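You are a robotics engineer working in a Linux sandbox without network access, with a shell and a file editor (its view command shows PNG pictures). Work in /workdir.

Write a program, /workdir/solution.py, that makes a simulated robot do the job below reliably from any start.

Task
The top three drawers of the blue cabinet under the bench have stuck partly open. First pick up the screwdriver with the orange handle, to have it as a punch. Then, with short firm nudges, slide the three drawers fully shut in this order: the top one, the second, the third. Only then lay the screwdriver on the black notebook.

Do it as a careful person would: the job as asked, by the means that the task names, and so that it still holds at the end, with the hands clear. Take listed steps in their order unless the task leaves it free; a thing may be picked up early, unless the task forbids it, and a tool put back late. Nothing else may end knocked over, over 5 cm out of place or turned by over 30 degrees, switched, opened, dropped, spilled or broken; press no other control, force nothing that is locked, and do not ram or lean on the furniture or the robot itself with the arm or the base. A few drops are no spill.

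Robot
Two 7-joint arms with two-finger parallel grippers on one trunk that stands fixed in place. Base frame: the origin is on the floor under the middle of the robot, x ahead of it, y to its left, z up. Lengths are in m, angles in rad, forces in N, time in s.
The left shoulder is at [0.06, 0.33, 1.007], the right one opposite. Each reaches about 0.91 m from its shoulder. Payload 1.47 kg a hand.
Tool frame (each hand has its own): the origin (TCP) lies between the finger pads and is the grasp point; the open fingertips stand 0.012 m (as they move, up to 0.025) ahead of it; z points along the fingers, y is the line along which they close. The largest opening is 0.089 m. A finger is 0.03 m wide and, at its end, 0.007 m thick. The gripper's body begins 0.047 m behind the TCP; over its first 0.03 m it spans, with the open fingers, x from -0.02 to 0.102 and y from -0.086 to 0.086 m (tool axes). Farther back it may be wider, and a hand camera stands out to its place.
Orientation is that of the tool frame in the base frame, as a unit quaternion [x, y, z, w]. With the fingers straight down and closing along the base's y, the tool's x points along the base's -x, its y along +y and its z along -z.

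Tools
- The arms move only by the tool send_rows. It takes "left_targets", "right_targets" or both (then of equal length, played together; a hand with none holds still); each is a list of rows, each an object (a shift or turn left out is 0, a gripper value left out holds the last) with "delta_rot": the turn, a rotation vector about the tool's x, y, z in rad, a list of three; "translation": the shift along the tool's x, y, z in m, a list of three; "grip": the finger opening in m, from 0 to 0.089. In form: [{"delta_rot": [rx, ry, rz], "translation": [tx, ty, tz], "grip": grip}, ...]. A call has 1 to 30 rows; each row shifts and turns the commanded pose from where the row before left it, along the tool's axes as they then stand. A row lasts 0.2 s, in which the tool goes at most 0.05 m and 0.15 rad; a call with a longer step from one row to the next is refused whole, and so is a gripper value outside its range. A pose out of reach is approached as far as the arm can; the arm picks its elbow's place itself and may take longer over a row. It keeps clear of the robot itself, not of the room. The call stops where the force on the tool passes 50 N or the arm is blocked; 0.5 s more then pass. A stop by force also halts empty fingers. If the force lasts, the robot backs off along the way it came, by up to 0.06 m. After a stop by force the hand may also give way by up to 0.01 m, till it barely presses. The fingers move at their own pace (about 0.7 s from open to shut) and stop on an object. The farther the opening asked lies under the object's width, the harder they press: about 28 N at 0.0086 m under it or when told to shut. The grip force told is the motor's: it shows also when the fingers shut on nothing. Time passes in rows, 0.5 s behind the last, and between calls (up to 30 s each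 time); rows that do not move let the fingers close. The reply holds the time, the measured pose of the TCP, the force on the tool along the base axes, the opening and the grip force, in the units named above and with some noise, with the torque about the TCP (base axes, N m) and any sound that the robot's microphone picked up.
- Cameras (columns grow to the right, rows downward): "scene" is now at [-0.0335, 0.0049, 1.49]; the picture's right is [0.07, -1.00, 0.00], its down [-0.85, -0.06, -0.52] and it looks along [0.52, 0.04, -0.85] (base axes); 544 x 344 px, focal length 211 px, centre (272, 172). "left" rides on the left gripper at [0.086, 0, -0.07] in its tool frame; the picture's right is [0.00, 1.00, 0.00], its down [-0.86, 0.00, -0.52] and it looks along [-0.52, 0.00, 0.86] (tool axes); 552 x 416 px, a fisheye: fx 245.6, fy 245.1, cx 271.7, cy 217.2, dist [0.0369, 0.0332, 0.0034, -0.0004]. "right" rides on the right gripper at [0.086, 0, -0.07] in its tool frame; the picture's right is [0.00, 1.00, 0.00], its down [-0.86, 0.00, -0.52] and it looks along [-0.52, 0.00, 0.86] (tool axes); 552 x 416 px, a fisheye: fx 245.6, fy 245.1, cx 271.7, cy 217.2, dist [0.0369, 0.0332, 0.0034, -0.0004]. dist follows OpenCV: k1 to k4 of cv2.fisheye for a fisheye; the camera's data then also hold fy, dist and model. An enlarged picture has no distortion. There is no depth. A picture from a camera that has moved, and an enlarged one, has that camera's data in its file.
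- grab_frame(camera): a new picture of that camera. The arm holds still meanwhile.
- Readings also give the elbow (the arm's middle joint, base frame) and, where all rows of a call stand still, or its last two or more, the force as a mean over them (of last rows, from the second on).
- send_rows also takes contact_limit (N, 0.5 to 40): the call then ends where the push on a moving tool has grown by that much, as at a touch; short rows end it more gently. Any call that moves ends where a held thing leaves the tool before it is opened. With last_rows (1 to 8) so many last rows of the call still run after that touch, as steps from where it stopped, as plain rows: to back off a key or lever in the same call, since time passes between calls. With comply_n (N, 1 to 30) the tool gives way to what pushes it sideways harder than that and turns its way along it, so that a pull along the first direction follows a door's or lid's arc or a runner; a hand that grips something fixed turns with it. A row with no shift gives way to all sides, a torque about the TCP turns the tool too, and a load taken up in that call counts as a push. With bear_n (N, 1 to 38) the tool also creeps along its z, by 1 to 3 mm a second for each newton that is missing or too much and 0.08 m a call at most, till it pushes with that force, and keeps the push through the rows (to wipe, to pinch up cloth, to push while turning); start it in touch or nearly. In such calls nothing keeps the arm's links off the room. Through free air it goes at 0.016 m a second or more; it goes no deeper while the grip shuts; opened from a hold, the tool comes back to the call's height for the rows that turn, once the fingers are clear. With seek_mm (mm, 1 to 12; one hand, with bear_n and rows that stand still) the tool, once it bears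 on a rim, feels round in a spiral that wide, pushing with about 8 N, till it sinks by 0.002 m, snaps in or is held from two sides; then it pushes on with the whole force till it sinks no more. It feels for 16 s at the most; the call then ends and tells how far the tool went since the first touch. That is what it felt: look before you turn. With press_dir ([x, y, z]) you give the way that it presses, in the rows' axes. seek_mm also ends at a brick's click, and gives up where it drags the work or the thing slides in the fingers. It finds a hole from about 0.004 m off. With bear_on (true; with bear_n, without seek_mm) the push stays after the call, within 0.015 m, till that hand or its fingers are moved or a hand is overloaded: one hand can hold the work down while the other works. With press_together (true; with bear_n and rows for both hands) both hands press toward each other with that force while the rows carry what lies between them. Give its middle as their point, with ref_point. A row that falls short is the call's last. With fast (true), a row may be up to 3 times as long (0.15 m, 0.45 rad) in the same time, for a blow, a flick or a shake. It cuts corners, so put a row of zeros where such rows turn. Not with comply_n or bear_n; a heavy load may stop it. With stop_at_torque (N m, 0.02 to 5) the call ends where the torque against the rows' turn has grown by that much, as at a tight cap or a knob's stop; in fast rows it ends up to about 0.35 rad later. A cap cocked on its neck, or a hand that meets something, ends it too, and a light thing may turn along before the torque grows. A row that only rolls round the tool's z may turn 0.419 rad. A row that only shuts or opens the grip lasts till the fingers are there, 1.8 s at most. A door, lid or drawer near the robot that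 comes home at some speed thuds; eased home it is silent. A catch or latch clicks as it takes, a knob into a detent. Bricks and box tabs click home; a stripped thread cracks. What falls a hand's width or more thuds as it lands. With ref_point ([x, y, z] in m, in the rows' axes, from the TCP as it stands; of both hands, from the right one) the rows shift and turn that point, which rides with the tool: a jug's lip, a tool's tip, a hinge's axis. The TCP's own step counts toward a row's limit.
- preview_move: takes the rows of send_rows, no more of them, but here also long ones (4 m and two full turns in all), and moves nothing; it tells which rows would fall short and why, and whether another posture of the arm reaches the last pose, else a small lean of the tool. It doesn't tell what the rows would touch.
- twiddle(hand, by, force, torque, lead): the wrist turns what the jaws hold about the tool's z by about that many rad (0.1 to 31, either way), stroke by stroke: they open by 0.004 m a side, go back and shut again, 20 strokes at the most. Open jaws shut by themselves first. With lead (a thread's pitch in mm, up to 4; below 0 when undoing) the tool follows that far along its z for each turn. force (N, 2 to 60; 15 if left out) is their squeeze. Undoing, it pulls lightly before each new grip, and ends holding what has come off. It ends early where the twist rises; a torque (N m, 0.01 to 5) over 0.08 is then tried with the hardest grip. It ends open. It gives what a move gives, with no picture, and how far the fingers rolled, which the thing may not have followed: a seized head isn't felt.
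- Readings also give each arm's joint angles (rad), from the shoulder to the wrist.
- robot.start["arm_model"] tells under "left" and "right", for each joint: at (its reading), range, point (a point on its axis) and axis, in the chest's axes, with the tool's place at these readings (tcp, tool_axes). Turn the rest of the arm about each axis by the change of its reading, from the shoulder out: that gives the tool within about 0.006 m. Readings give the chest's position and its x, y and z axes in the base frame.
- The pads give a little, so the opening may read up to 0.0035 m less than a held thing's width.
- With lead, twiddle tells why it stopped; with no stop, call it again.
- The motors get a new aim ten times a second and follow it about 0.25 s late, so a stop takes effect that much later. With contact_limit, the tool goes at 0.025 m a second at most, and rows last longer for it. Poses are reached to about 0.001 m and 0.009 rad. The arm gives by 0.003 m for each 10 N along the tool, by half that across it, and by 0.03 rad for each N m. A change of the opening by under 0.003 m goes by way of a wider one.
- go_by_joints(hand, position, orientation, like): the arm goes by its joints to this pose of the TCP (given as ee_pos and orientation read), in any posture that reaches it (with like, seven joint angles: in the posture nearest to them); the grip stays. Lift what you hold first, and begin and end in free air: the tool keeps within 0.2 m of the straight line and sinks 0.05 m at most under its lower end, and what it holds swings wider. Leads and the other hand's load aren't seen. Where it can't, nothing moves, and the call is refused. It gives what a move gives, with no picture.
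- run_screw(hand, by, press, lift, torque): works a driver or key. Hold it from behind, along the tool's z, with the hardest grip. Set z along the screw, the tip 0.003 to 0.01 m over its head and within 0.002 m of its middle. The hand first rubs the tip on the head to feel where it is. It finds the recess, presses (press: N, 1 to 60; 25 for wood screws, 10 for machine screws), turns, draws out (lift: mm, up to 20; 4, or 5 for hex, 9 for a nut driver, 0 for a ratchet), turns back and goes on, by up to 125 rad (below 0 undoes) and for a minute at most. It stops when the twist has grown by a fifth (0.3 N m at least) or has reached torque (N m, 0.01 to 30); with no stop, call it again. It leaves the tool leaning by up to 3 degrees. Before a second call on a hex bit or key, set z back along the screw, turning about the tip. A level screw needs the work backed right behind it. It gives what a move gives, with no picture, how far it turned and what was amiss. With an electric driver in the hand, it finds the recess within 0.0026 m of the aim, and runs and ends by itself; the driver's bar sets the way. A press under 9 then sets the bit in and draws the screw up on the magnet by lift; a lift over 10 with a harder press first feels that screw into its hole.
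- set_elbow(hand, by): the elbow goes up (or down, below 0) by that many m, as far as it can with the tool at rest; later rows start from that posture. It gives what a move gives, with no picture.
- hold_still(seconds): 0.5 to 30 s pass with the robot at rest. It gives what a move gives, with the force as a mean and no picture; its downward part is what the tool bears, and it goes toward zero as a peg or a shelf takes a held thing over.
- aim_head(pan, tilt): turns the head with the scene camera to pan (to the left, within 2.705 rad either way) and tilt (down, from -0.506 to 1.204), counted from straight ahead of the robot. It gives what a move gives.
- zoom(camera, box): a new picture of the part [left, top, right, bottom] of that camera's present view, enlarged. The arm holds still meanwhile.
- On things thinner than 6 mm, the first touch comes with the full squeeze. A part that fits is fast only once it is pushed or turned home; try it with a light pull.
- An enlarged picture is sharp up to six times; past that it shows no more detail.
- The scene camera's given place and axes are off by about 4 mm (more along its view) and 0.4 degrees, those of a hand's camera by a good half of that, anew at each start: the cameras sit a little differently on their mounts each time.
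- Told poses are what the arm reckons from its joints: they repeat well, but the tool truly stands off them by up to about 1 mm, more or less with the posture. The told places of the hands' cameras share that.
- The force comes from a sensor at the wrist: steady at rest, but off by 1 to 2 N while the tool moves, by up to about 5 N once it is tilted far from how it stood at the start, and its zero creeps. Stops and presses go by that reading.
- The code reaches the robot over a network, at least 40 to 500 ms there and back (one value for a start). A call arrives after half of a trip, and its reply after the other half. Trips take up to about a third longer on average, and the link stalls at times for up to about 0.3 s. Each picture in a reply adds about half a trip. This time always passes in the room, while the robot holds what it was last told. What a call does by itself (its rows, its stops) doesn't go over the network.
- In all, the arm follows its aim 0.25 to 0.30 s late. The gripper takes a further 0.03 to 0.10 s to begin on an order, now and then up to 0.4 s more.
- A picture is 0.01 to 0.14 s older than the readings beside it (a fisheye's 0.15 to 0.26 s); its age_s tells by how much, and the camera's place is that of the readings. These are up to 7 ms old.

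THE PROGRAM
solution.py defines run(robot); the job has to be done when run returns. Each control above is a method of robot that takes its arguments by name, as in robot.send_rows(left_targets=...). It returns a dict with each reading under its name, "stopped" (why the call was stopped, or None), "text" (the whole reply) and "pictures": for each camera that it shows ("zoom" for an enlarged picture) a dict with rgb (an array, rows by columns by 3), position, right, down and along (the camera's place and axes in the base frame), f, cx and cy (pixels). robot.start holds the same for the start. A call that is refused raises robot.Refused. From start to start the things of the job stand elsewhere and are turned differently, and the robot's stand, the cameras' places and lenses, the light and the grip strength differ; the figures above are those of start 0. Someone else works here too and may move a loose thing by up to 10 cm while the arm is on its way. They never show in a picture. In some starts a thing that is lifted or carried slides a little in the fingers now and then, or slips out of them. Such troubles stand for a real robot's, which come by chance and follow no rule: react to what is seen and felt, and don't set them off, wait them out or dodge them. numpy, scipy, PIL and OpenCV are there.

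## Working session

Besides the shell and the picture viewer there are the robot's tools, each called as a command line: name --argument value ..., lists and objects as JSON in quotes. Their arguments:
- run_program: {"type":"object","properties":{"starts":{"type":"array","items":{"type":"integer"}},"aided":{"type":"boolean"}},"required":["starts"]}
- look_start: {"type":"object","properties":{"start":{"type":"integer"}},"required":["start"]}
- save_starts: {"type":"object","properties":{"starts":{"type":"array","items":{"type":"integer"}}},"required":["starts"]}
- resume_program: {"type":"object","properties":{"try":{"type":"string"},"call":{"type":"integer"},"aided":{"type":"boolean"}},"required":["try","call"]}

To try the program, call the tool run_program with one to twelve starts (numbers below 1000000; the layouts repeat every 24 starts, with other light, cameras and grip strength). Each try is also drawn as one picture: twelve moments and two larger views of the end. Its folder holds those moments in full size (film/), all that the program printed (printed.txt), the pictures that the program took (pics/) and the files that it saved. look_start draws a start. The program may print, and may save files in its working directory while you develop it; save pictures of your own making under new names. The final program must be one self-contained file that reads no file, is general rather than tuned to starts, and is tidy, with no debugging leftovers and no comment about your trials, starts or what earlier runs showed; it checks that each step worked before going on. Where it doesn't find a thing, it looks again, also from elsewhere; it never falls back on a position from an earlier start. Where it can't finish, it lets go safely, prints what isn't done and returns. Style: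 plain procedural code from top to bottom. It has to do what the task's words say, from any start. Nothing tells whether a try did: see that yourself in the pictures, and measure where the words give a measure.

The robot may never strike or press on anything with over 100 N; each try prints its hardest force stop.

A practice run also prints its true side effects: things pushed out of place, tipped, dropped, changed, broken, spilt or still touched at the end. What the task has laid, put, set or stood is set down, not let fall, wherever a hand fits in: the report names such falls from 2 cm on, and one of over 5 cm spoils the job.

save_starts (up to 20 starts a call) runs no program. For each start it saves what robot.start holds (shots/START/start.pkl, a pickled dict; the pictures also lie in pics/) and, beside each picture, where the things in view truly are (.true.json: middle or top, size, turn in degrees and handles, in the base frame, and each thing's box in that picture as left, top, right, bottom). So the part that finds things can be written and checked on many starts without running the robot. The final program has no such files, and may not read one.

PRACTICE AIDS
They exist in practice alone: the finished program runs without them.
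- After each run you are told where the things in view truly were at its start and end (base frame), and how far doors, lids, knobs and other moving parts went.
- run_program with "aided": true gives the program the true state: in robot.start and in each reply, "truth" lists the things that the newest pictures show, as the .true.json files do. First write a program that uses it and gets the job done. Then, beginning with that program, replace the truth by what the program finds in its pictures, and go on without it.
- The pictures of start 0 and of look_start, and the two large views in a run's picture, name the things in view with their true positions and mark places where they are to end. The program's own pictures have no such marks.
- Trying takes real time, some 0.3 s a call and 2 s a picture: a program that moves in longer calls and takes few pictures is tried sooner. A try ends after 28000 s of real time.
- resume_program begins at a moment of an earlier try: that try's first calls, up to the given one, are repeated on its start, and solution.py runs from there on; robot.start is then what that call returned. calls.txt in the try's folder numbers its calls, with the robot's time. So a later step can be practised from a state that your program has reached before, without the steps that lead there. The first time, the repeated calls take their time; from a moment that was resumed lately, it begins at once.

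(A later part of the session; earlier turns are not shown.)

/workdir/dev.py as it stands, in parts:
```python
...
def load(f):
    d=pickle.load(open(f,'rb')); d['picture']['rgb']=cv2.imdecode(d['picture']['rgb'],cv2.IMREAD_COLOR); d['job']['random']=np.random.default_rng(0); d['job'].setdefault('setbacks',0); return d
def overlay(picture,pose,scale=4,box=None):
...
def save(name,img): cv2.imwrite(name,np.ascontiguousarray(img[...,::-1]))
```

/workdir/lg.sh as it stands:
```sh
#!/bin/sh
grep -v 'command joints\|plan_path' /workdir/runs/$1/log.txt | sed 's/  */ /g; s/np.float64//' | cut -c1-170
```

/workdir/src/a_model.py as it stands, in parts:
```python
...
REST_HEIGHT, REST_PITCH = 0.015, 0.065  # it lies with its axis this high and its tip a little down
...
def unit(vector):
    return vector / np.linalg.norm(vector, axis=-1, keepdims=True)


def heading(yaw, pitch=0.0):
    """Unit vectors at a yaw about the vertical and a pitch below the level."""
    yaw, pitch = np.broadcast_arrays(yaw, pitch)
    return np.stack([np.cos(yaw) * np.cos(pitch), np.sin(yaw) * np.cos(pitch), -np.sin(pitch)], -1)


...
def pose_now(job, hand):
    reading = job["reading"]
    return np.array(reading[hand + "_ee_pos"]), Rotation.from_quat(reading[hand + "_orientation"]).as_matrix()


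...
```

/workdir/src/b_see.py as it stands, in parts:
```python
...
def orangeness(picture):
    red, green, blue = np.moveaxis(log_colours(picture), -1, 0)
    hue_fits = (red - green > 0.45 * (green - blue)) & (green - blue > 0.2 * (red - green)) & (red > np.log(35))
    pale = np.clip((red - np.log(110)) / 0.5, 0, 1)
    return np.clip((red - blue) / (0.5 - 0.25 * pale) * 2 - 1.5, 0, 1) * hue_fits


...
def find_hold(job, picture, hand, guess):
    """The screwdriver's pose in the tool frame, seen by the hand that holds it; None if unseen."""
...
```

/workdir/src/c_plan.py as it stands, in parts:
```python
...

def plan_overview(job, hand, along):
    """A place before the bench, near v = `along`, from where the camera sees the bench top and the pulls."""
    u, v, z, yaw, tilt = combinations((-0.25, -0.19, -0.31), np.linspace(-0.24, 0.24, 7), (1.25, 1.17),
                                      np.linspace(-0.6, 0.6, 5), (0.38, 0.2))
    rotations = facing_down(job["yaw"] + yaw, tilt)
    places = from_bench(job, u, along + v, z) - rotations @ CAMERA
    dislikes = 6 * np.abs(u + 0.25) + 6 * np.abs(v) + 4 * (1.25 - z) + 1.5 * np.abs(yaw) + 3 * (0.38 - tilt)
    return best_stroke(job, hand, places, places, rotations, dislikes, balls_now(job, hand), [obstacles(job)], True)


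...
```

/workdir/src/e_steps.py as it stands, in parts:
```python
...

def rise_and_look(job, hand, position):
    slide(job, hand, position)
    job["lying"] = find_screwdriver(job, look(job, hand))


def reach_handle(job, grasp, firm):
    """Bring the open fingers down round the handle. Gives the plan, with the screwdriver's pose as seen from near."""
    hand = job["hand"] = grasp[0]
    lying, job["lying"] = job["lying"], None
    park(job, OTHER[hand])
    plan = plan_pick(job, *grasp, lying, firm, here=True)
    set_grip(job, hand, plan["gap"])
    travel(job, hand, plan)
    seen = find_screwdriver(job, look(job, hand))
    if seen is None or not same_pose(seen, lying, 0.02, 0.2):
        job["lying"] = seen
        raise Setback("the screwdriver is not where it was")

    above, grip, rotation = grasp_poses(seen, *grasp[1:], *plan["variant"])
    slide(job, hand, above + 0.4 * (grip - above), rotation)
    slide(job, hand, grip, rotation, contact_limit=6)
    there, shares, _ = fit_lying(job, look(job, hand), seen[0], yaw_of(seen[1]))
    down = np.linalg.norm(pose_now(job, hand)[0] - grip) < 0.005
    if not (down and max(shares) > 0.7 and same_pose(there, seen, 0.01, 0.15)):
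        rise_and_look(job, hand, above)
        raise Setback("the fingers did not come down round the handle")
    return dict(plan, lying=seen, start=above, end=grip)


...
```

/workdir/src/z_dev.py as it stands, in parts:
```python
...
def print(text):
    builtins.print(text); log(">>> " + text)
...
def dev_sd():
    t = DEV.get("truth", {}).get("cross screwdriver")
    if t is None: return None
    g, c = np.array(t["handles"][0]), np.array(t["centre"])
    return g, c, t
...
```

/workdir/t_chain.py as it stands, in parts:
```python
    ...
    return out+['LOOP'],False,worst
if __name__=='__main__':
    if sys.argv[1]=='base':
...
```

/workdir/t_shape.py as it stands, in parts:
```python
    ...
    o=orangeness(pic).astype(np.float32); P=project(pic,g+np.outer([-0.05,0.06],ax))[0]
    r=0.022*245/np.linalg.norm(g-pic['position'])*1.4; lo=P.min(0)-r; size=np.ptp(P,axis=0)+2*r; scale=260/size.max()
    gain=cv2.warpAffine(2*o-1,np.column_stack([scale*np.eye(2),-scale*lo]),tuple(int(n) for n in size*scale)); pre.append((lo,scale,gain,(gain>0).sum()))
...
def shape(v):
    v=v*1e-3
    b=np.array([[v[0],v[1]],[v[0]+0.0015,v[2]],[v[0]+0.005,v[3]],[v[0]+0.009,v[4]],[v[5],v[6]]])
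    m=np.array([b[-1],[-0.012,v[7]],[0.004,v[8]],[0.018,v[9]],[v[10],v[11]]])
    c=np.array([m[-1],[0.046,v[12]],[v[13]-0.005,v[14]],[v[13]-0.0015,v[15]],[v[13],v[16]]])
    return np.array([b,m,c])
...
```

```bash
cd /workdir && ./lg.sh 029_start40 | cut -c1-220 | head -120
```

```text
[ 4.6 #0] travel left cost 0.62 at [-0.227 0.684 1.12 ] q [ 0.235 -0.815 -0.675 2.06 -0.48 1.751 -2.702] (0.0s)
[ 7.9 #0] travel right cost 0.15 at [-0.144 0.05 1.217] q [ 0.905 -0.414 0.058 1.817 -0.286 1.516 -2.196] (0.0s)
[ 7.9 #1] find_notebook [0.121 0.399 0.913] 159 err [-1.443 -3.865] -0.6 (1.1s)
[ 7.9 #1] find_screwdriver [ 0.125 -0.139 0.915] -110 err [-4.724 -4.898 0. ] 0.1 (0.3s)
[ 7.9 #1] find_openings [0.079 0.099 0.118] eye [-0.25 0.049 1.25 ] origin [ 0.475 -0.104 0. ] yaw -0.20 (0.0s)
[ 7.9 #1] centre_cabinet True origin [ 0.475 -0.113 0. ] (0.0s)
[ 7.9 #1] choose_grasp ('right', -1, (0.5536921905584122)) (10.0s)
[ 7.9 #1] plan_pick 0.58 gap 0.06 variant [0. 0. 0.] (0.0s)
[ 28.4 #1] travel right cost 0.58 at [ 0.136 -0.102 1.018] q [ 0.413 0.602 -0.07 1.081 -0.336 1.774 -0.89 ] (0.0s)
[ 28.4 #2] find_screwdriver [ 0.127 -0.122 0.915] -111 err [-3.154 3.629 0. ] -0.7 (0.2s)
[ 34.2 #2] command right [ 0.129 -0.114 0.929] F [-0.6, -0.3, 0.0] gap 0.0599 (0.0s)
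[ 34.2 #3] fit_lying [ 0.127 -0.121 0.915] -111 err [-3.332 4.333 0. ] -1.0 shares [0.954 0.697] (0.1s)
[ 36.8 #4] find_hold mid [ 0.844 0. 17.449] pitch 36.7 true mid [-3.612 0.297 17.18 ] pitch 32.6 y 0.04 0.08 0.1 0.12 (0.2s)
[ 39.9 #5] find_hold mid [ 2.911 0. 18.735] pitch 43.5 true mid [-3.77 -0.013 18.438] pitch 31.8 y 0.02 0.08 0.1 0.12 (0.2s)
[ 39.9 #5] plan_nudges 0 cost 1.22 axis [ 0.866 -0. -0.5 ] fingers [ 0.604 -0.725 -0.331] hinge load -0.00 (0.2s)
[ 51.3 #5] travel right cost 1.22 at [-0.222 0.016 0.821] q [ 0.79 0.561 0.693 2.251 -0.928 1.774 -2.073] (0.5s)
[ 51.3 #6] find_hold mid [ 4.759 0. 17.701] pitch 44.4 true mid [-3.863 0.467 17.694] pitch 32.7 y 0.03 0.08 0.1 0.12 (0.2s)
[ 55.6 #7] find_hold mid [ 5.009 0. 17.941] pitch 44.2 true mid [-3.88 0.842 17.301] pitch 32.9 y 0.02 0.0561 0.1 0.12 (0.2s)
[ 60.6 #8] find_hold mid [ 4.909 0. 18.612] pitch 44.9 true mid [-3.731 0.818 17.638] pitch 32.8 y 0.02 0.0314 0.1 0.12 (0.2s)
[ 65.5 #8] command right [-0.138 0.021 0.825] F [3.2, -0.6, 0.3] gap 0.0327 heard: click (0.0s)
[ 70.0 #8] command right [-0.122 0.021 0.824] F [1.7, -0.6, 0.5] gap 0.0327 stopped in row 10 (0.0s)
[ 71.5 #8] plan_nudges 1 cost 2.31 axis [ 0.707 -0. -0.707] fingers [ 0.528 -0.707 -0.47 ] hinge load -0.00 (0.2s)
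[ 76.1 #8] travel right cost 2.31 at [-0.215 0.017 0.783] q [ 0.785 0.537 0.602 2.277 -0.915 1.56 -2.274] (0.2s)
[ 76.1 #9] find_hold mid [ 4.98 0. 18.332] pitch 44.5 true mid [-3.937 0.555 17.354] pitch 32.9 y 0.02 -0.0 0.1 0.12 (0.2s)
[ 80.3 #10] find_hold mid [ 4.959 0. 18.522] pitch 44.6 true mid [-3.863 0.561 17.433] pitch 32.3 y 0.02 -0.0 0.0769 0.12 (0.2s)
[ 84.6 #11] find_hold mid [ 4.872 0. 18.054] pitch 44.0 true mid [-4.016 0.75 17.633] pitch 32.4 y 0.02 -0.0 0.0534 0.12 (0.2s)
[ 89.0 #12] find_hold mid [ 4.342 0. 17.877] pitch 43.7 true mid [-3.608 0.125 17.492] pitch 32.2 y 0.03 -0.0 0.0304 0.12 (0.2s)
[ 93.2 #12] command right [-0.112 0.014 0.786] F [2.6, -0.4, 0.4] gap 0.0327 heard: click (0.0s)
[ 97.1 #12] command right [-0.097 0.014 0.785] F [0.1, -0.2, 0.2] gap 0.0327 stopped in row 8 ( (0.0s)
[ 98.7 #12] plan_nudges 2 cost 1.42 axis [ 1. -0. -0.] fingers [0.691 0.697 0.188] hinge load -0.00 (0.2s)
[ 132.9 #12] travel right cost 1.42 at [-0.282 -0.255 0.588] q [-1.477 1.573 -0.128 1.958 0.813 1.595 1.502] (5.5s)
[ 132.9 #13] find_hold mid [ 1.96 0. 18.496] pitch 43.9 true mid [-3.97 -0.833 17.706] pitch 32.7 y 0.03 -0.0 -0.0 0.12 (0.2s)
[ 137.1 #14] find_hold mid [ 2.161 0. 19.534] pitch 44.1 true mid [-4.013 -0.373 18.324] pitch 31.8 y 0.01 -0.0 -0.0 0.12 (0.2s)
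[ 141.3 #15] find_hold mid [ 1.661 0. 19.169] pitch 43.6 true mid [-3.641 -0.669 17.228] pitch 32.7 y 0.03 -0.0 -0.0 0.113 (0.2s)
[ 145.5 #16] find_hold mid [ 1.853 0. 19.268] pitch 43.4 true mid [-4.429 0.722 17.665] pitch 33.1 y 0.01 -0.0 -0.0 0.0908 (0.2s)
[ 149.7 #17] find_hold mid [ 2.124 0. 18.807] pitch 43.6 true mid [-4.212 0.236 17.084] pitch 32.2 y 0.01 -0.0 -0.0 0.0694 (0.2s)
[ 159.8 #17] command right [-0.134 -0.252 0.582] F [0.3, -0.7, -4.0] gap 0.0324 (0.0s)
[ 185.9 #17] travel right cost 0.98 at [-0.144 0.05 1.217] q [ 0.03 -0.589 0.582 1.845 0.104 1.479 -2.549] (0.9s)
[ 185.9 #18] find_openings [0.001 0.011 0.023] eye [-0.25 0.049 1.25 ] origin [ 0.475 -0.113 0. ] yaw -0.20 (0.0s)
>>> Trying again: the third drawer was neither felt nor heard to come home.
[ 185.9 #18] plan_nudges 2 cost 1.38 axis [0.966 0. 0.259] fingers [0.689 0.719 0.089] hinge load 0.00 (0.2s)
[ 218.8 #18] travel right cost 1.38 at [-0.184 -0.255 0.55 ] q [-1.025 1.615 -0.15 1.885 1.251 1.702 1.09 ] (3.0s)
[ 218.8 #19] find_hold mid [ 0.467 0. 21.335] pitch 42.0 true mid [-3.311 -0.451 17.667] pitch 31.4 y 0.02 -0.0 -0.0 0.0245 (0.1s)
[ 228.8 #19] command right [-0.132 -0.251 0.549] F [-0.4, 0.3, -3.3] gap 0.0321 (0.0s)
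[ 254.9 #19] travel right cost 0.92 at [-0.144 0.05 1.217] q [ 0.031 -0.589 0.582 1.845 0.104 1.48 -2.548] (0.8s)
[ 254.9 #20] find_openings [ 0. -0. 0.023] eye [-0.25 0.049 1.249] origin [ 0.474 -0.113 0. ] yaw -0.17 (0.0s)
>>> Trying again: the third drawer was neither felt nor heard to come home.
[ 254.9 #20] plan_nudges 2 cost 1.52 axis [0.966 0. 0.259] fingers [0.671 0.737 0.082] hinge load 0.00 (0.2s)
[ 284.3 #20] travel right cost 1.52 at [-0.187 -0.256 0.55 ] q [-0.972 1.616 -0.182 1.877 1.268 1.737 1.091] (1.0s)
[ 284.3 #21] find_hold mid [ 3.18 0. 22.843] pitch 47.6 true mid [-3.549 0.264 17.719] pitch 32.1 y 0.01 -0.0 -0.0 0.024 (0.1s)
[ 286.9 #21] plan_nudges 2 cost 0.61 axis [ 0.966 -0. 0.259] fingers [0.739 0.667 0.096] hinge load -0.00 (0.2s)
[ 290.2 #21] travel right cost 0.61 at [-0.187 -0.258 0.55 ] q [-1.475 1.61 0.075 1.932 0.963 1.371 1.203] (0.1s)
[ 290.2 #22] find_hold mid [ 3.823 0. 23.243] pitch 47.5 true mid [-2.947 0.071 16.981] pitch 31.5 y -0.00 -0.0 -0.0 0.024 (0.2s)
[ 300.3 #22] command right [-0.129 -0.259 0.544] F [1.7, -0.3, -2.5] gap 0.0321 (0.0s)
[ 326.7 #22] travel right cost 0.94 at [-0.144 0.05 1.217] q [ 0.032 -0.591 0.581 1.846 0.105 1.48 -2.549] (0.6s)
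[ 326.7 #23] find_openings [0.001 0.001 0.022] eye [-0.251 0.049 1.249] origin [ 0.475 -0.113 0. ] yaw -0.20 (0.0s)
>>> Trying again: the third drawer was neither felt nor heard to come home.
[ 326.7 #23] plan_nudges 2 cost 1.39 axis [ 0.966 -0. 0.259] fingers [0.744 0.664 0.073] hinge load -0.00 (0.2s)
[ 352.0 #23] travel right cost 1.39 at [-0.187 -0.258 0.55 ] q [-1.461 1.589 0.071 1.957 0.99 1.355 1.212] (1.1s)
[ 352.0 #24] find_hold mid [ 2.779 0. 22.738] pitch 47.2 true mid [-3.998 0.142 17.106] pitch 31.8 y -0.00 -0.0 -0.0 0.024 (0.2s)
[ 362.0 #24] command right [-0.13 -0.256 0.55 ] F [3.2, -0.7, -3.1] gap 0.0321 (0.0s)
[ 387.7 #24] travel right cost 0.94 at [-0.144 0.05 1.217] q [ 0.031 -0.59 0.582 1.846 0.104 1.48 -2.548] (0.6s)
[ 387.7 #25] find_openings [ 0.001 -0.001 0.022] eye [-0.251 0.05 1.249] origin [ 0.475 -0.113 0. ] yaw -0.16 (0.0s)
>>> Trying again: the third drawer was neither felt nor heard to come home.
[ 387.7 #25] plan_nudges 2 cost 1.97 axis [ 0.966 -0. 0.259] fingers [0.74 0.668 0.073] hinge load -0.00 (0.2s)
[ 412.2 #25] travel right cost 1.97 at [-0.187 -0.257 0.55 ] q [-1.459 1.589 0.074 1.956 0.986 1.352 1.215] (0.6s)
[ 412.2 #26] find_hold mid [ 3.536 0. 23.083] pitch 46.9 true mid [-3.148 -0.354 17.623] pitch 32.3 y -0.00 -0.0 -0.0 0.024 (0.2s)
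[ 422.9 #26] command right [-0.131 -0.257 0.55 ] F [0.4, 0.7, -3.4] gap 0.0321 (0.0s)
[ 446.5 #26] travel right cost 1.39 at [-0.204 0.05 1.217] q [ 1.016 -0.528 0.085 1.891 -0.293 1.596 -2.08 ] (0.9s)
[ 446.5 #27] find_openings [-0. -0.001 0.023] eye [-0.31 0.047 1.249] origin [ 0.474 -0.113 0. ] yaw -0.30 (0.0s)
>>> Trying again: the third drawer was neither felt nor heard to come home.
[ 459.0 #27] travel right cost 1.69 at [0.045 0.084 1.017] q [ 1.283 -0.163 -0.707 2.316 -0.947 0.303 -2.131] (0.0s)
[ 459.0 #28] find_hold mid [ 5.424 0. 19.965] pitch 44.2 true mid [-3.106 0.604 17.382] pitch 32.4 y -0.01 -0.0 -0.0 0.024 (0.2s)
[ 466.1 #28] command right [0.079 0.097 0.929] F [2.1, -0.1, 1.2] gap 0.0321 stopped in row 15 (0.0s)
[ 469.9 #29] find_screwdriver [0.093 0.095 0.915] 19 err [-4.783 -5.354 0. ] 0.5 (0.3s)
[ 469.9 #29] choose_grasp ('left', 1, (0.065)) (3.0s)
[ 481.0 #29] travel right cost 0.78 at [-0.221 -0.468 1.12 ] q [ 0.234 -0.814 -0.676 2.059 -0.48 1.75 -2.704] (0.0s)
[ 481.0 #29] plan_pick 1.10 gap 0.06 variant [0. 0. 0.] (0.0s)
[ 492.9 #29] travel left cost 1.10 at [0.093 0.095 1.016] q [ 0.953 0.562 -0.534 1.202 0.277 1.448 0.794] (0.0s)
[ 492.9 #30] find_screwdriver [0.097 0.1 0.915] 20 err [-0.666 -0.608 0. ] 0.8 (0.3s)
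[ 498.8 #30] command left [0.097 0.099 0.926] F [-0.1, 0.0, 0.3] gap 0.0599 (0.0s)
[ 498.8 #31] fit_lying [0.098 0.097 0.915] 23 err [ 0.218 -3.039 0. ] 3.9 shares [0.18 0.879] (0.1s)
[ 501.4 #32] find_hold mid [-1.959 0. 17.843] pitch 2.8 true mid [ 1.173 -0.102 11.294] pitch 3.4 y 0.00 -0.0 -0.0 0.024 (0.2s)
[ 504.4 #33] find_hold mid [-1.749 0. 10.642] pitch 3.8 true mid [ 1.28 -0.089 9.69 ] pitch 4.3 y 0.00 -0.0 -0.0 0.024 (0.2s)
[ 504.4 #33] plan_nudges 2 cost 0.85 axis [ 0.966 -0.089 -0.243] fingers [ 0.064 0.931 -0.358] hinge load 0.00 (0.3s)
[ 517.3 #33] travel left cost 0.85 at [-0.171 0.184 0.634] q [ 0.924 1.215 0.261 1.496 -0.674 1.7 1.245] (0.7s)
[ 517.3 #34] find_hold mid [-3.414 -0. 13.036] pitch 4.5 true mid [ 1.524 0.087 10.417] pitch 4.0 y -0.00 -0.0 -0.0 0.024 0.0 (0.2s)
[ 521.6 #34] command left [-0.147 0.18 0.636] F [0.6, 0.2, -0.7] gap 0.0332 heard: click (0.0s)
[ 525.9 #34] command left [-0.13 0.18 0.636] F [-0.4, 0.0, -1.2] gap 0.0332 stopped in row 8 ( (0.0s)
[ 539.7 #34] travel left cost 0.70 at [-0.144 0.05 1.217] q [ 1.123 -0.078 0.019 1.491 -0.342 1.563 -2.031] (0.4s)
[ 539.7 #35] find_notebook [0.118 0.406 0.913] 160 err [-2.647 -5.228] -0.0 (1.1s)
[ 539.7 #35] find_openings [ 0.002 -0. -0.001] eye [-0.254 0.051 1.251] origin [ 0.478 -0.113 0. ] yaw 0.05 (0.0s)
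[ 547.9 #35] travel left cost 0.48 at [0.084 0.447 1.031] q [ 0.601 0.087 -0.641 1.775 0.066 1.289 -0.935] (0.0s)
[ 547.9 #36] find_notebook [0.12 0.414 0.913] 160 err [-0.803 3.354] -0.4 (1.2s)
[ 547.9 #37] find_hold mid [-0.774 0. 10.794] pitch 3.0 true mid [ 1.682 -0.464 10.52 ] pitch 4.4 y 0.01 -0.0 -0.0 -0.0 (0.2s)
[ 557.5 #37] command left [0.085 0.456 0.94 ] F [-0.4, 0.2, 0.5] gap 0.0332 stopped in row 14 (0.0s)
[ 561.2 #38] find_screwdriver [0.085 0.454 0.928] -50 err [-1.127 -0.455 0. ] 1.2 (0.3s)
[ 567.1 #38] travel left cost 0.30 at [-0.144 0.05 1.217] q [ 1.116 -0.067 0.019 1.479 -0.342 1.563 -2.032] (0.0s)
[ 567.1 #39] find_notebook [0.118 0.406 0.913] 160 err [-2.327 -5.041] 0.4 (1.1s)
[ 567.1 #39] find_screwdriver [0.082 0.446 0.928] -48 err [-3.955 -8.6 0. ] 3.1 (0.3s)
>>> Done: the three drawers are shut and the screwdriver lies on the notebook.
```

```bash
cd /workdir && cat > t_view.py <<'EOF'
exec(open("dev.py").read())
# usage: t_view.py out run:num ...
def true_hold(d):
    job,T=d['job'],d['truth']; sd=T.get('cross screwdriver')
    if not sd: return None
    p,R=pose_now(job,d['hand']); g,c=np.array(sd['handles'][0]),np.array(sd['centre']); a=unit(c-g)@R; m=(g-p)@R
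    way=np.sign(a[0]); pt=np.arctan2(a[2],way*a[0])+REST_PITCH
    return m,unit(np.array([way*np.cos(pt),a[1],np.sin(pt)]))
if __name__=='__main__':
    tiles=[]
    for spec in sys.argv[2:]:
        run,n=spec.split(':'); f=glob.glob(f'runs/{run}/look_{int(n):03d}*')[0]; d=load(f); job,pic=d['job'],d['picture']
        p,R=pose_now(job,d['hand']); th=true_hold(d)
        r=find_hold(job,pic,d['hand'],job['hold'] if job['holder'] else th)
        pose=(p+R@r[0],R@r[1]) if r else (p+R@th[0],R@th[1])
        a=overlay(pic,pose,3)
        o=dict(pic,rgb=np.repeat((orangeness(pic)*255).astype(np.uint8)[...,None],3,-1))
        b=overlay(o,pose,3)
        t=np.hstack([a,b]); s=480/t.shape[0]; t=cv2.resize(t,None,fx=s,fy=s,interpolation=cv2.INTER_AREA); t=np.ascontiguousarray(t)
        cv2.putText(t,spec,(3,14),0,0.5,(255,255,0)); tiles.append(t)
    W=max(t.shape[1] for t in tiles); H=max(t.shape[0] for t in tiles)
    cols=2; rows=(len(tiles)+cols-1)//cols; M=np.zeros((rows*H,cols*W,3),np.uint8)
    for k,t in enumerate(tiles): M[k//cols*H:k//cols*H+t.shape[0],k%cols*W:k%cols*W+t.shape[1]]=t
    save(sys.argv[1],M)
EOF
python3 t_view.py m.png 029_start40:5 029_start40:7 029_start40:21 029_start42:15 029_start42:21 029_start42:25
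```

```text
(no output)
```

View /workdir/m.png

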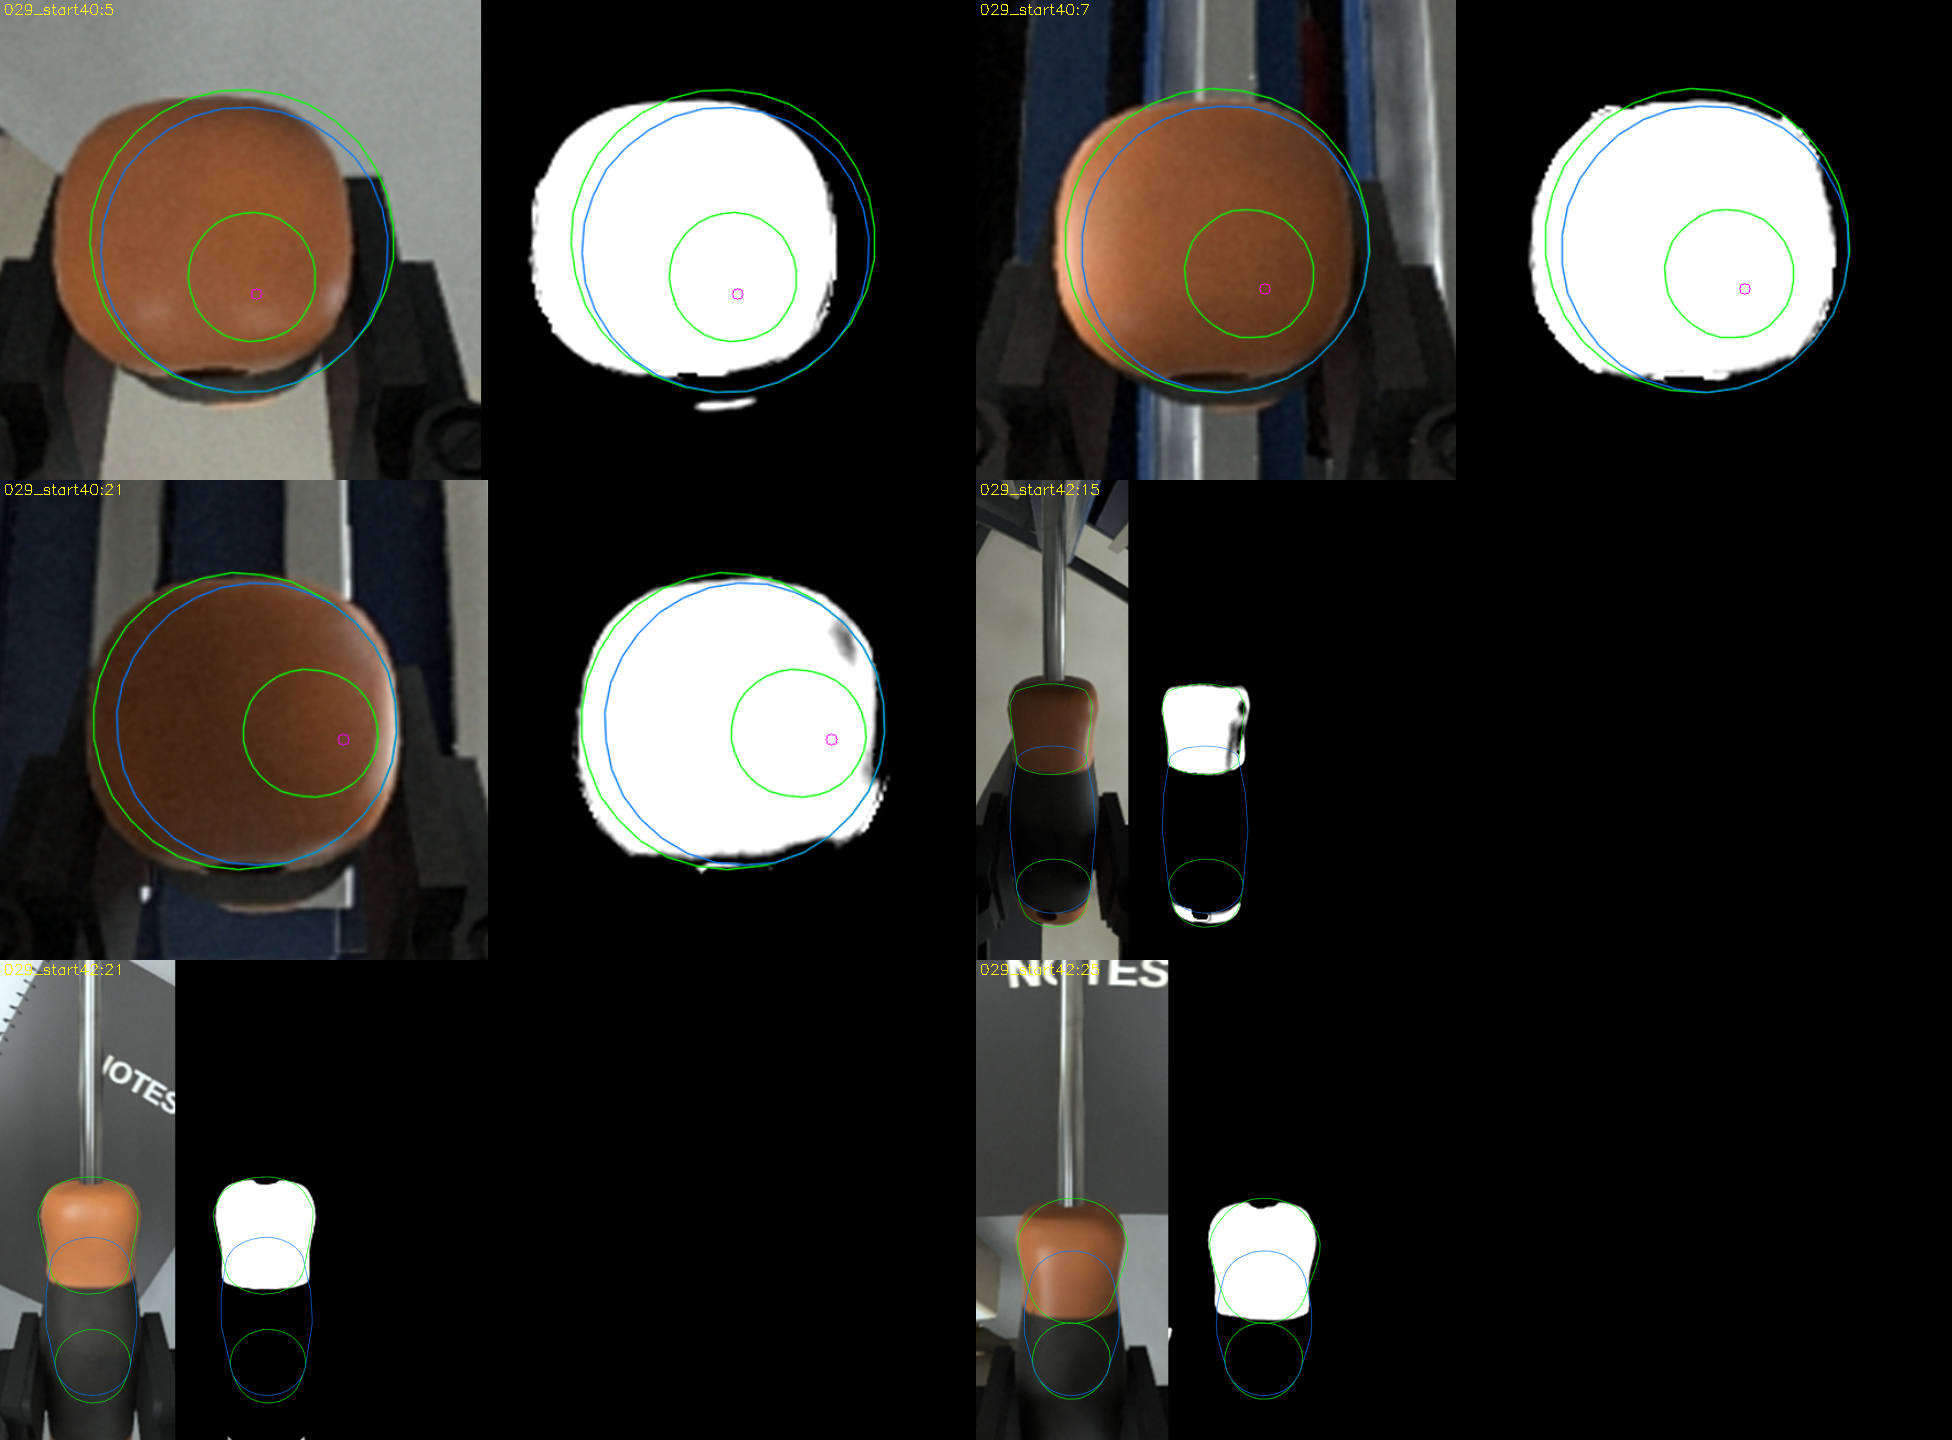

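```bash
cd /workdir && cat > t_holds.py <<'EOF'
exec(open("t_view.py").read().split("if __name__")[0])
rows=[]
for run in sorted(sum((glob.glob(f'runs/{p}') for p in sys.argv[1].split(',')),[])):
    last=None; n=0; grasp=[]
    for f in sorted(glob.glob(run+'/look*')):
        who=f.split('_',3)[-1][:-4]
        if 'pick_up' not in f and 'see_hold' not in f: continue
        d=pickle.load(open(f,'rb')); th=true_hold(d)
        if th is None: continue
        pt=np.degrees(np.arcsin(th[1][2]))
        if 'pick_up' in f: grasp.append(f"{d['hand'][0]}{int(np.sign(th[1][0])):+d}/{pt:.0f}")
        elif last is not None:
            dm=(th[0]-last[0])*1000; dp=pt-np.degrees(np.arcsin(last[1][2]))
            if np.abs(dm).max()>2.2 or abs(dp)>2.5: print('   ',f[5:],dm.round(1),round(dp,1),'gap',d['job']['reading'][d['hand']+'_finger_gap'])
        last=th; n+=1
    print(run[5:],n,grasp)
EOF
python3 t_holds.py '016*,017*,018*,019*,020*,028*,029*'
```

```text
    016_start1/look_020_see_hold.pkl [-0.3  0.9 -1.2] 4.5 gap 0.0316
016_start1 17 ['l+1/32', 'l+1/32']
016_start10 19 ['r+1/19', 'r+1/18', 'r+1/18', 'r+1/19']
016_start12 17 ['r-1/4', 'r-1/4']
    016_start13/look_004_see_hold.pkl [-0.3  2.4  0. ] 0.0 gap 0.0336
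    016_start13/look_040_see_hold.pkl [ 5.2 -1.1  2.3] 15.4 gap 0.0291
    016_start13/look_042_see_hold.pkl [0.  0.2 0.5] 4.8 gap 0.0291
016_start13 32 ['l-1/-11', 'l-1/-11', 'l+1/8', 'l+1/8', 'l+1/8', 'l+1/8', 'l+1/8', 'l+1/7', 'l-1/-7', 'l-1/-7']
016_start15 0 []
    016_start16/look_025_see_hold.pkl [-1.1  1.4  0.5] 6.6 gap 0.0317
    016_start16/look_033_see_hold.pkl [-3.5 -0.6 -2.4] 7.7 gap 0.0317
016_start16 26 ['r-1/32', 'r-1/31', 'r-1/32', 'r-1/32', 'r-1/32', 'r-1/31', 'r-1/32', 'r-1/32', 'r+1/32', 'r+1/32']
    016_start3/look_014_see_hold.pkl [0.5 0.3 0.6] -2.6 gap 0.0332
016_start3 23 ['r-1/-24', 'r-1/-24', 'r+1/19', 'r+1/18']
016_start4 4 ['r+1/19', 'r+1/19']
016_start5 19 ['r+1/19', 'r+1/19', 'r+1/19', 'r+1/19']
    016_start6/look_008_see_hold.pkl [ 0.8 -4.2  0.1] 0.4 gap 0.0352
    016_start6/look_010_see_hold.pkl [0.4 0.8 1. ] 8.3 gap 0.034
016_start6 21 ['r-1/-36', 'r-1/-36', 'l+1/11', 'l+1/11']
    016_start8/look_006_see_hold.pkl [ 1.2 -0.4  1.3] -4.3 gap 0.032
    016_start8/look_014_see_hold.pkl [ 4.6 -0.5 -0.2] -0.5 gap 0.032
    016_start8/look_020_see_hold.pkl [0.9 0.5 1. ] 6.6 gap 0.032
016_start8 18 ['l-1/-11', 'l-1/-11']
    016_start9/look_013_see_hold.pkl [-2.1  0.5  1.2] 3.8 gap 0.0316
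016_start9 17 ['r+1/4', 'r+1/4']
017_start0 20 ['r+1/19', 'r+1/18', 'r+1/18', 'r+1/19', 'r+1/19']
    017_start11/look_020_see_hold.pkl [-2.  -0.1 -0.5] 10.4 gap 0.0316
017_start11 18 ['r+1/19', 'r+1/19']
    017_start15/look_015_see_hold.pkl [-0.5  0.2  0.3] -2.5 gap 0.0333
017_start15 17 ['l+1/19', 'l+1/19']
    017_start16/look_012_see_hold.pkl [-1.2 -0.4 -5.6] 5.1 gap 0.0317
    017_start16/look_016_see_hold.pkl [-2.1  0.3 -2.9] -0.1 gap 0.0317
    017_start16/look_023_see_hold.pkl [-3.3  0.4  1.1] 15.3 gap 0.0317
017_start16 20 ['r+1/32', 'r+1/31', 'r+1/31', 'r+1/32', 'r+1/32']
017_start17 17 ['r-1/4', 'r-1/4']
    017_start18/look_007_see_hold.pkl [ 0.6 -3.3  0.6] 0.1 gap 0.034
017_start18 20 ['l+1/4', 'l+1/4', 'l+1/4', 'r+1/32', 'r+1/31']
    017_start2/look_004_see_hold.pkl [0.6 3.1 0.3] 0.3 gap 0.034
    017_start2/look_013_see_hold.pkl [-5.3 -0.3  0.5] 3.4 gap 0.0333
    017_start2/look_014_see_hold.pkl [-3.  -0.5 -2.5] 0.8 gap 0.0333
    017_start2/look_021_see_hold.pkl [-1.6  0.8  0.7] 7.4 gap 0.0333
017_start2 18 ['r+1/19', 'r+1/19']
    017_start20/look_004_see_hold.pkl [-0.9 -2.3  0.4] 0.6 gap 0.034
    017_start20/look_020_see_hold.pkl [ 0.2 -0.3 -0.7] 4.3 gap 0.032
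017_start20 17 ['r+1/30', 'r+1/30']
    017_start21/look_017_see_hold.pkl [-3.5 -0.3 -1.2] 1.9 gap 0.0316
    017_start21/look_023_see_hold.pkl [-4.6  1.2 -0.9] 0.5 gap 0.0316
017_start21 20 ['r+1/19', 'r+1/18', 'r+1/19', 'r+1/19', 'r+1/19']
017_start22 17 ['l-1/-11', 'l-1/-11']
    017_start23/look_020_see_hold.pkl [2.4 0.9 2.3] 9.3 gap 0.0316
017_start23 18 ['r+1/4', 'r+1/4']
    017_start4/look_006_see_hold.pkl [-0.8  0.2  0.5] 6.1 gap 0.0317
    017_start4/look_014_see_hold.pkl [-6.5  0.8 -2.9] 15.7 gap 0.0317
    017_start4/look_022_see_hold.pkl [-2.4  0.3 -1.1] 10.8 gap 0.0317
017_start4 19 ['r+1/19', 'r+1/19']
    018_start1/look_009_see_hold.pkl [-0.7 -0.9  1.7] 2.6 gap 0.032
    018_start1/look_023_see_hold.pkl [1.3 0.4 1.1] 4.9 gap 0.032
018_start1 20 ['l+1/32', 'l+1/32', 'l+1/32', 'l+1/44', 'l+1/44']
018_start12 17 ['r-1/4', 'r-1/4']
018_start17 17 ['r-1/4', 'r-1/4']
    018_start20/look_004_see_hold.pkl [ 0.3 -3.1  0.2] 0.0 gap 0.034
018_start20 17 ['r+1/32', 'r+1/32']
    019_start10/look_004_see_hold.pkl [3.5 1.  4.8] 3.0 gap 0.0371
    019_start10/look_005_see_hold.pkl [-12.8  -0.8   7.4] 18.1 gap 0.0352
    019_start10/look_006_see_hold.pkl [-14.   -2.8   1.9] -0.9 gap 0.0269
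    019_start10/look_035_see_hold.pkl [-6.1  2.3 -3.2] -5.5 gap 0.0264
019_start10 27 ['r+1/49', 'r+1/49']
    019_start11/look_007_see_hold.pkl [ 8.6 -0.2  2.6] 1.7 gap 0.0316
    019_start11/look_009_see_hold.pkl [-1.1 -0.2  0.4] 3.5 gap 0.0316
    019_start11/look_016_see_hold.pkl [-3.9 -0.2  1.8] 9.0 gap 0.0321
    019_start11/look_024_see_hold.pkl [-3.5  0.7  0.4] 11.1 gap 0.0316
019_start11 22 ['r+1/16', 'r+1/16', 'r+1/16', 'r+1/16', 'r+1/16']
019_start12 0 []
019_start17 22 ['r-1/-37', 'r-1/-37', 'r-1/4', 'r-1/4']
    019_start21/look_004_see_hold.pkl [-1.6 -1.5  0.8] 2.8 gap 0.0348
    019_start21/look_005_see_hold.pkl [-0.3  0.3 -0.2] 4.4 gap 0.0331
    019_start21/look_009_see_hold.pkl [-2.7  0.4 -1.9] -0.1 gap 0.0331
    019_start21/look_010_see_hold.pkl [-2.1  0.2  1.3] 3.1 gap 0.0331
    019_start21/look_013_see_hold.pkl [-2.9 -0.1 -1.1] 12.2 gap 0.0331
    019_start21/look_021_see_hold.pkl [-1.2 -0.4 -0.1] 4.6 gap 0.0331
019_start21 18 ['l+1/-2', 'l+1/-1']
    019_start4/look_032_see_hold.pkl [-1.7  0.5 -2.7] 9.9 gap 0.0317
019_start4 25 ['r+1/45', 'r+1/44', 'r+1/51', 'r+1/50', 'r+1/50', 'r+1/50', 'r+1/51', 'r+1/50', 'r+1/54', 'r+1/54']
    019_start8/look_004_see_hold.pkl [ 1.   2.6 -0.6] 0.5 gap 0.0328
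019_start8 4 ['l-1/1', 'l-1/1']
    019_start9/look_004_see_hold.pkl [ 1.4 -1.9  5.9] -6.0 gap 0.0332
    019_start9/look_016_see_hold.pkl [-0.4 -0.4  0.5] 3.3 gap 0.0292
    019_start9/look_031_see_hold.pkl [ 0.3 -0.2  0.5] 3.4 gap 0.0292
019_start9 26 ['r-1/-39', 'r-1/-39', 'r-1/-42', 'r-1/-42', 'r+1/8', 'r+1/8']
020_start10 15 ['r+1/19']
    020_start11/look_016_see_hold.pkl [-2.9  0.  -0.7] -0.8 gap 0.0316
    020_start11/look_027_see_hold.pkl [-5.5 -0.4  1.1] 7.6 gap 0.0316
020_start11 20 ['r+1/19', 'r+1/20', 'l+1/4']
020_start12 15 ['r-1/3']
020_start17 15 ['r-1/4']
    020_start21/look_008_see_hold.pkl [-14.4 -26.8  64.7] 8.0 gap 0.0328
    020_start21/look_017_see_hold.pkl [ 0.4 -0.9  0.3] 3.6 gap 0.03
    020_start21/look_031_see_hold.pkl [-0.6 -1.1  0.3] 6.8 gap 0.0293
020_start21 18 ['r+1/18', 'r-1/-7']
    020_start4/look_016_see_hold.pkl [-0.6 -0.5  0.3] 5.5 gap 0.0317
    020_start4/look_024_see_hold.pkl [-1.3 -0.9  0.9] 7.7 gap 0.0317
020_start4 16 ['r+1/19']
    020_start8/look_009_see_hold.pkl [0.5 0.9 0.3] 2.6 gap 0.0324
    020_start8/look_023_see_hold.pkl [2.7 0.1 1.9] 6.4 gap 0.032
020_start8 16 ['l-1/-11']
    020_start9/look_020_see_hold.pkl [-6.9  0.3  2.1] 3.0 gap 0.0316
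020_start9 16 ['r+1/4', 'r+1/4']
028_start24 15 ['r+1/19']
    028_start25/look_020_see_hold.pkl [-2.7 -0.7 -0.2] 4.9 gap 0.0317
028_start25 15 ['l+1/32']
028_start26 15 ['r-1/2']
    028_start27/look_015_see_hold.pkl [-2.4 -0.7 -0.2] 5.1 gap 0.032
    028_start27/look_026_see_hold.pkl [ 0.4  0.3 -1.6] 4.8 gap 0.032
028_start27 18 ['r-1/-36', 'r+1/31']
028_start28 15 ['r+1/19']
    028_start29/look_020_see_hold.pkl [-8.7 -0.5  0.6] 19.2 gap 0.0315
028_start29 16 ['r+1/19']
028_start30 3 ['r-1/-36']
028_start31 15 ['r+1/19']
    028_start32/look_020_see_hold.pkl [-0.6  0.1 -1.1] 3.4 gap 0.0319
028_start32 15 ['l-1/-11']
    028_start33/look_020_see_hold.pkl [-0.6 -1.5  1.4] 2.9 gap 0.0315
028_start33 15 ['r+1/4']
028_start34 15 ['r+1/19']
028_start36 15 ['r-1/4']
029_start30 18 ['r-1/-37', 'l-1/19']
    029_start35/look_012_see_hold.pkl [-3.   0.7 -2.6] 3.5 gap 0.0325
029_start35 15 ['r+1/19']
029_start37 15 ['l-1/-11']
    029_start38/look_019_see_hold.pkl [-0.6 -0.   1.7] 7.3 gap 0.0315
029_start38 18 ['r+1/4', 'l-1/-11']
029_start39 15 ['l+1/19']
029_start40 24 ['r-1/33', 'l+1/3']
    029_start42/look_021_see_hold.pkl [-0.8  0.9  0.2] 2.6 gap 0.0316
    029_start42/look_027_see_hold.pkl [-3.6  0.9 -4. ] -28.8 gap 0.0321
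029_start42 22 ['l+1/4', 'l-1/4']
    029_start43/look_013_see_hold.pkl [-3.3 -0.  -0.1] 4.8 gap 0.0316
    029_start43/look_014_see_hold.pkl [-0.4  0.1 -2.7] 0.1 gap 0.0316
    029_start43/look_017_see_hold.pkl [-1.8  0.5  2. ] 4.5 gap 0.0316
    029_start43/look_024_see_hold.pkl [-1.2 -0.7  0.4] 3.8 gap 0.0316
029_start43 16 ['r+1/19', 'r+1/19']
029_start46 15 ['l-1/-11']
029_start47 15 ['r+1/18']
    029_start51/look_009_see_hold.pkl [0.2 0.2 1. ] 3.6 gap 0.032
    029_start51/look_012_see_hold.pkl [ 0.8 -0.3  1.3] 4.0 gap 0.032
    029_start51/look_017_see_hold.pkl [2.6 1.  2.1] 4.3 gap 0.032
029_start51 18 ['r-1/-24', 'r-1/-36', 'r-1/-36']
029_start54 18 ['r-1/-24', 'l-1/19']
```

```bash
cd /workdir && cat t_shape.py; cat > t_mkset.py <<'EOF'
exec(open("t_view.py").read().split("if __name__")[0])
out=[]
for run in sorted(sum((glob.glob(f'runs/{p}') for p in sys.argv[1].split(',')),[])):
    seen=set()
    for f in sorted(glob.glob(run+'/look*')):
        if not any(w in f for w in ('pick_up','see_hold','reach_handle','rise_and_look','overview')): continue
        d=load(f); sd=d['truth'].get('cross screwdriver')
        if not sd: continue
        held='pick_up' in f or 'see_hold' in f
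        if not held and d['job']['holder']: continue
        pic={k:v for k,v in d['picture'].items() if k!='rgb'}
        key=(held,tuple(np.round(pic['position'],4)),tuple(np.round(sd['centre'],3)))
        if key in seen: continue
        seen.add(key)
        pic['orange']=cv2.imencode('.png',(orangeness(d['picture'])*255).astype(np.uint8))[1]
        e={'name':f[5:-4].replace('_start','/').replace('look_',''),'run':run,'hand':d['hand'],'who':d['who'],'pic':pic,'tool':pose_now(d['job'],d['hand']),'gap':d['job']['reading'][d['hand']+'_finger_gap'],'held':held}
        if held: e['true']=true_hold(d)
        else: e['true']=(np.array(sd['handles'][0]),heading(np.radians(sd['yaw']),REST_PITCH))
        out.append(e)
pickle.dump(out,open('set.pkl','wb')); print(len(out),sum(e['held'] for e in out))
EOF
time python3 t_mkset.py '016*,017*,018*,019*,020*,028*,029*'; python3 - <<'EOF'
import pickle,glob
d=pickle.load(open(glob.glob('/workdir/runs/029_start40/look_002*')[0],'rb')); print(d['truth']['cross screwdriver'])
EOF
```

```text
from dev import *
import random
from scipy.optimize import least_squares
data=[]
for f in sorted(glob.glob('runs/01[12]*/look*')):
    d=load(f); sd=d['truth'].get('cross screwdriver')
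    if not sd or d['who'] not in('see_hold','pick_up','set_down'): continue
    g,c=np.array(sd['handles'][0]),np.array(sd['centre']); a=unit(c-g); pic=d['picture']
    p,R=pose_now(d['job'],d['hand'])
    if d['who']=='see_hold':
        al=a@R; way=np.sign(d['job']['hold'][1][0]); pt=np.arctan2(al[2],way*al[0])+REST_PITCH
        if not (-0.7<pt<0.95) or (way>0 and pt<0.1) or '14/look_01' in f or '14/look_02' in f or '14/look_03' in f or '14/look_04' in f: continue
        ax=R@unit(np.array([way*np.cos(pt),al[1],np.sin(pt)]))
    else: ax=heading(np.radians(sd['yaw']),REST_PITCH)
    data.append((f,pic,g,ax,R,d['who'],d['hand']))
random.seed(1); random.shuffle(data); data=[x for x in data if x[5]!='see_hold']+[x for x in data if x[5]=='see_hold'][:36]
runs=sorted({(x[0].split('/')[1],x[6]) for x in data}); print(len(data),runs)
pre=[]
for f,pic,g,ax,R,who,h in data:
    o=orangeness(pic).astype(np.float32); P=project(pic,g+np.outer([-0.05,0.06],ax))[0]
    r=0.022*245/np.linalg.norm(g-pic['position'])*1.4; lo=P.min(0)-r; size=np.ptp(P,axis=0)+2*r; scale=260/size.max()
    gain=cv2.warpAffine(2*o-1,np.column_stack([scale*np.eye(2),-scale*lo]),tuple(int(n) for n in size*scale)); pre.append((lo,scale,gain,(gain>0).sum()))
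ring=np.linspace(0,2*np.pi,20,endpoint=False)[:,None,None]
def shape(v):
    v=v*1e-3
    b=np.array([[v[0],v[1]],[v[0]+0.0015,v[2]],[v[0]+0.005,v[3]],[v[0]+0.009,v[4]],[v[5],v[6]]])
    m=np.array([b[-1],[-0.012,v[7]],[0.004,v[8]],[0.018,v[9]],[v[10],v[11]]])
    c=np.array([m[-1],[0.046,v[12]],[v[13]-0.005,v[14]],[v[13]-0.0015,v[15]],[v[13],v[16]]])
    return np.array([b,m,c])
def mis(i,S,off,dp=0,dy=0):
    f,pic,g,ax,R,who,h=data[i]; lo,scale,gain,n=pre[i]
    along,radius=S.reshape(-1,2).T[...,None]; g=g+R@off; ax=unit(ax+dy*R[:,1]+dp*np.cross(ax,R[:,1]))
    across=unit(np.cross(ax,pic['position']-g))
    px=project(pic,g+along*ax+radius*(np.cos(ring)*across+np.sin(ring)*np.cross(ax,across)))[0].swapaxes(0,1).reshape(3,-1,2)
    canvas=np.zeros(gain.shape,np.uint8)
    for part in np.argsort(-np.abs(along.reshape(3,-1).mean(1)-(pic['position']-g)@ax)):
        cv2.fillConvexPoly(canvas,cv2.convexHull(np.round((px[part]-lo)*scale*16).astype(np.int32)),int(part!=1),shift=4)
    return -cv2.mean(gain,canvas)[0]*cv2.countNonZero(canvas)/n
v=np.array([-45,7,11.8,15,16,-30,16.2,16.5,16.4,14.8,32,12.6,13.4,56,13.2,11,6.])
offs=np.zeros((len(data),4))
def nm(fn,x,step,n): return minimize(fn,x,method='Nelder-Mead',options={'initial_simplex':np.vstack([x,x+np.diag(step)]),'maxfev':n}).x
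for it in range(7):
    S=shape(v)
    for i in range(len(data)):
        offs[i]=nm(lambda x:mis(i,S,x[:3]*1e-3,0,x[3]*0.01),offs[i],np.ones(4)*(1.5 if it==0 else 0.5),120)
    offs[:,:3]-=offs[:,:3].mean(0)*[1,0,1]
    tot=lambda v:(lambda S:np.mean([mis(i,S,offs[i,:3]*1e-3,0,offs[i,3]*0.01) for i in range(len(data))]))(shape(v))
    cur=tot(v)
    for step in (0.8,0.4,0.2):
        for k in range(len(v)):
            for sg in (1,-1):
                while True:
                    w=v.copy(); w[k]+=sg*step; t=tot(w)
                    if t<cur-1e-5: v,cur=w,t
                    else: break
    print(it,round(cur,4),v.round(1),offs.std(0),flush=True)
print(shape(v).round(4).tolist())
1508 1161
{'name': 'cross screwdriver', 'centre': [0.585, -0.292, 0.915], 'size': [0.204, 0.034, 0.031], 'yaw': -110.0, 'tilt': 0, 'foot_top_z': [0.9, 0.931], 'handles': [[0.605, -0.239, 0.915]]}
real	0m56.766s
user	0m49.928s
sys	0m6.428s
```

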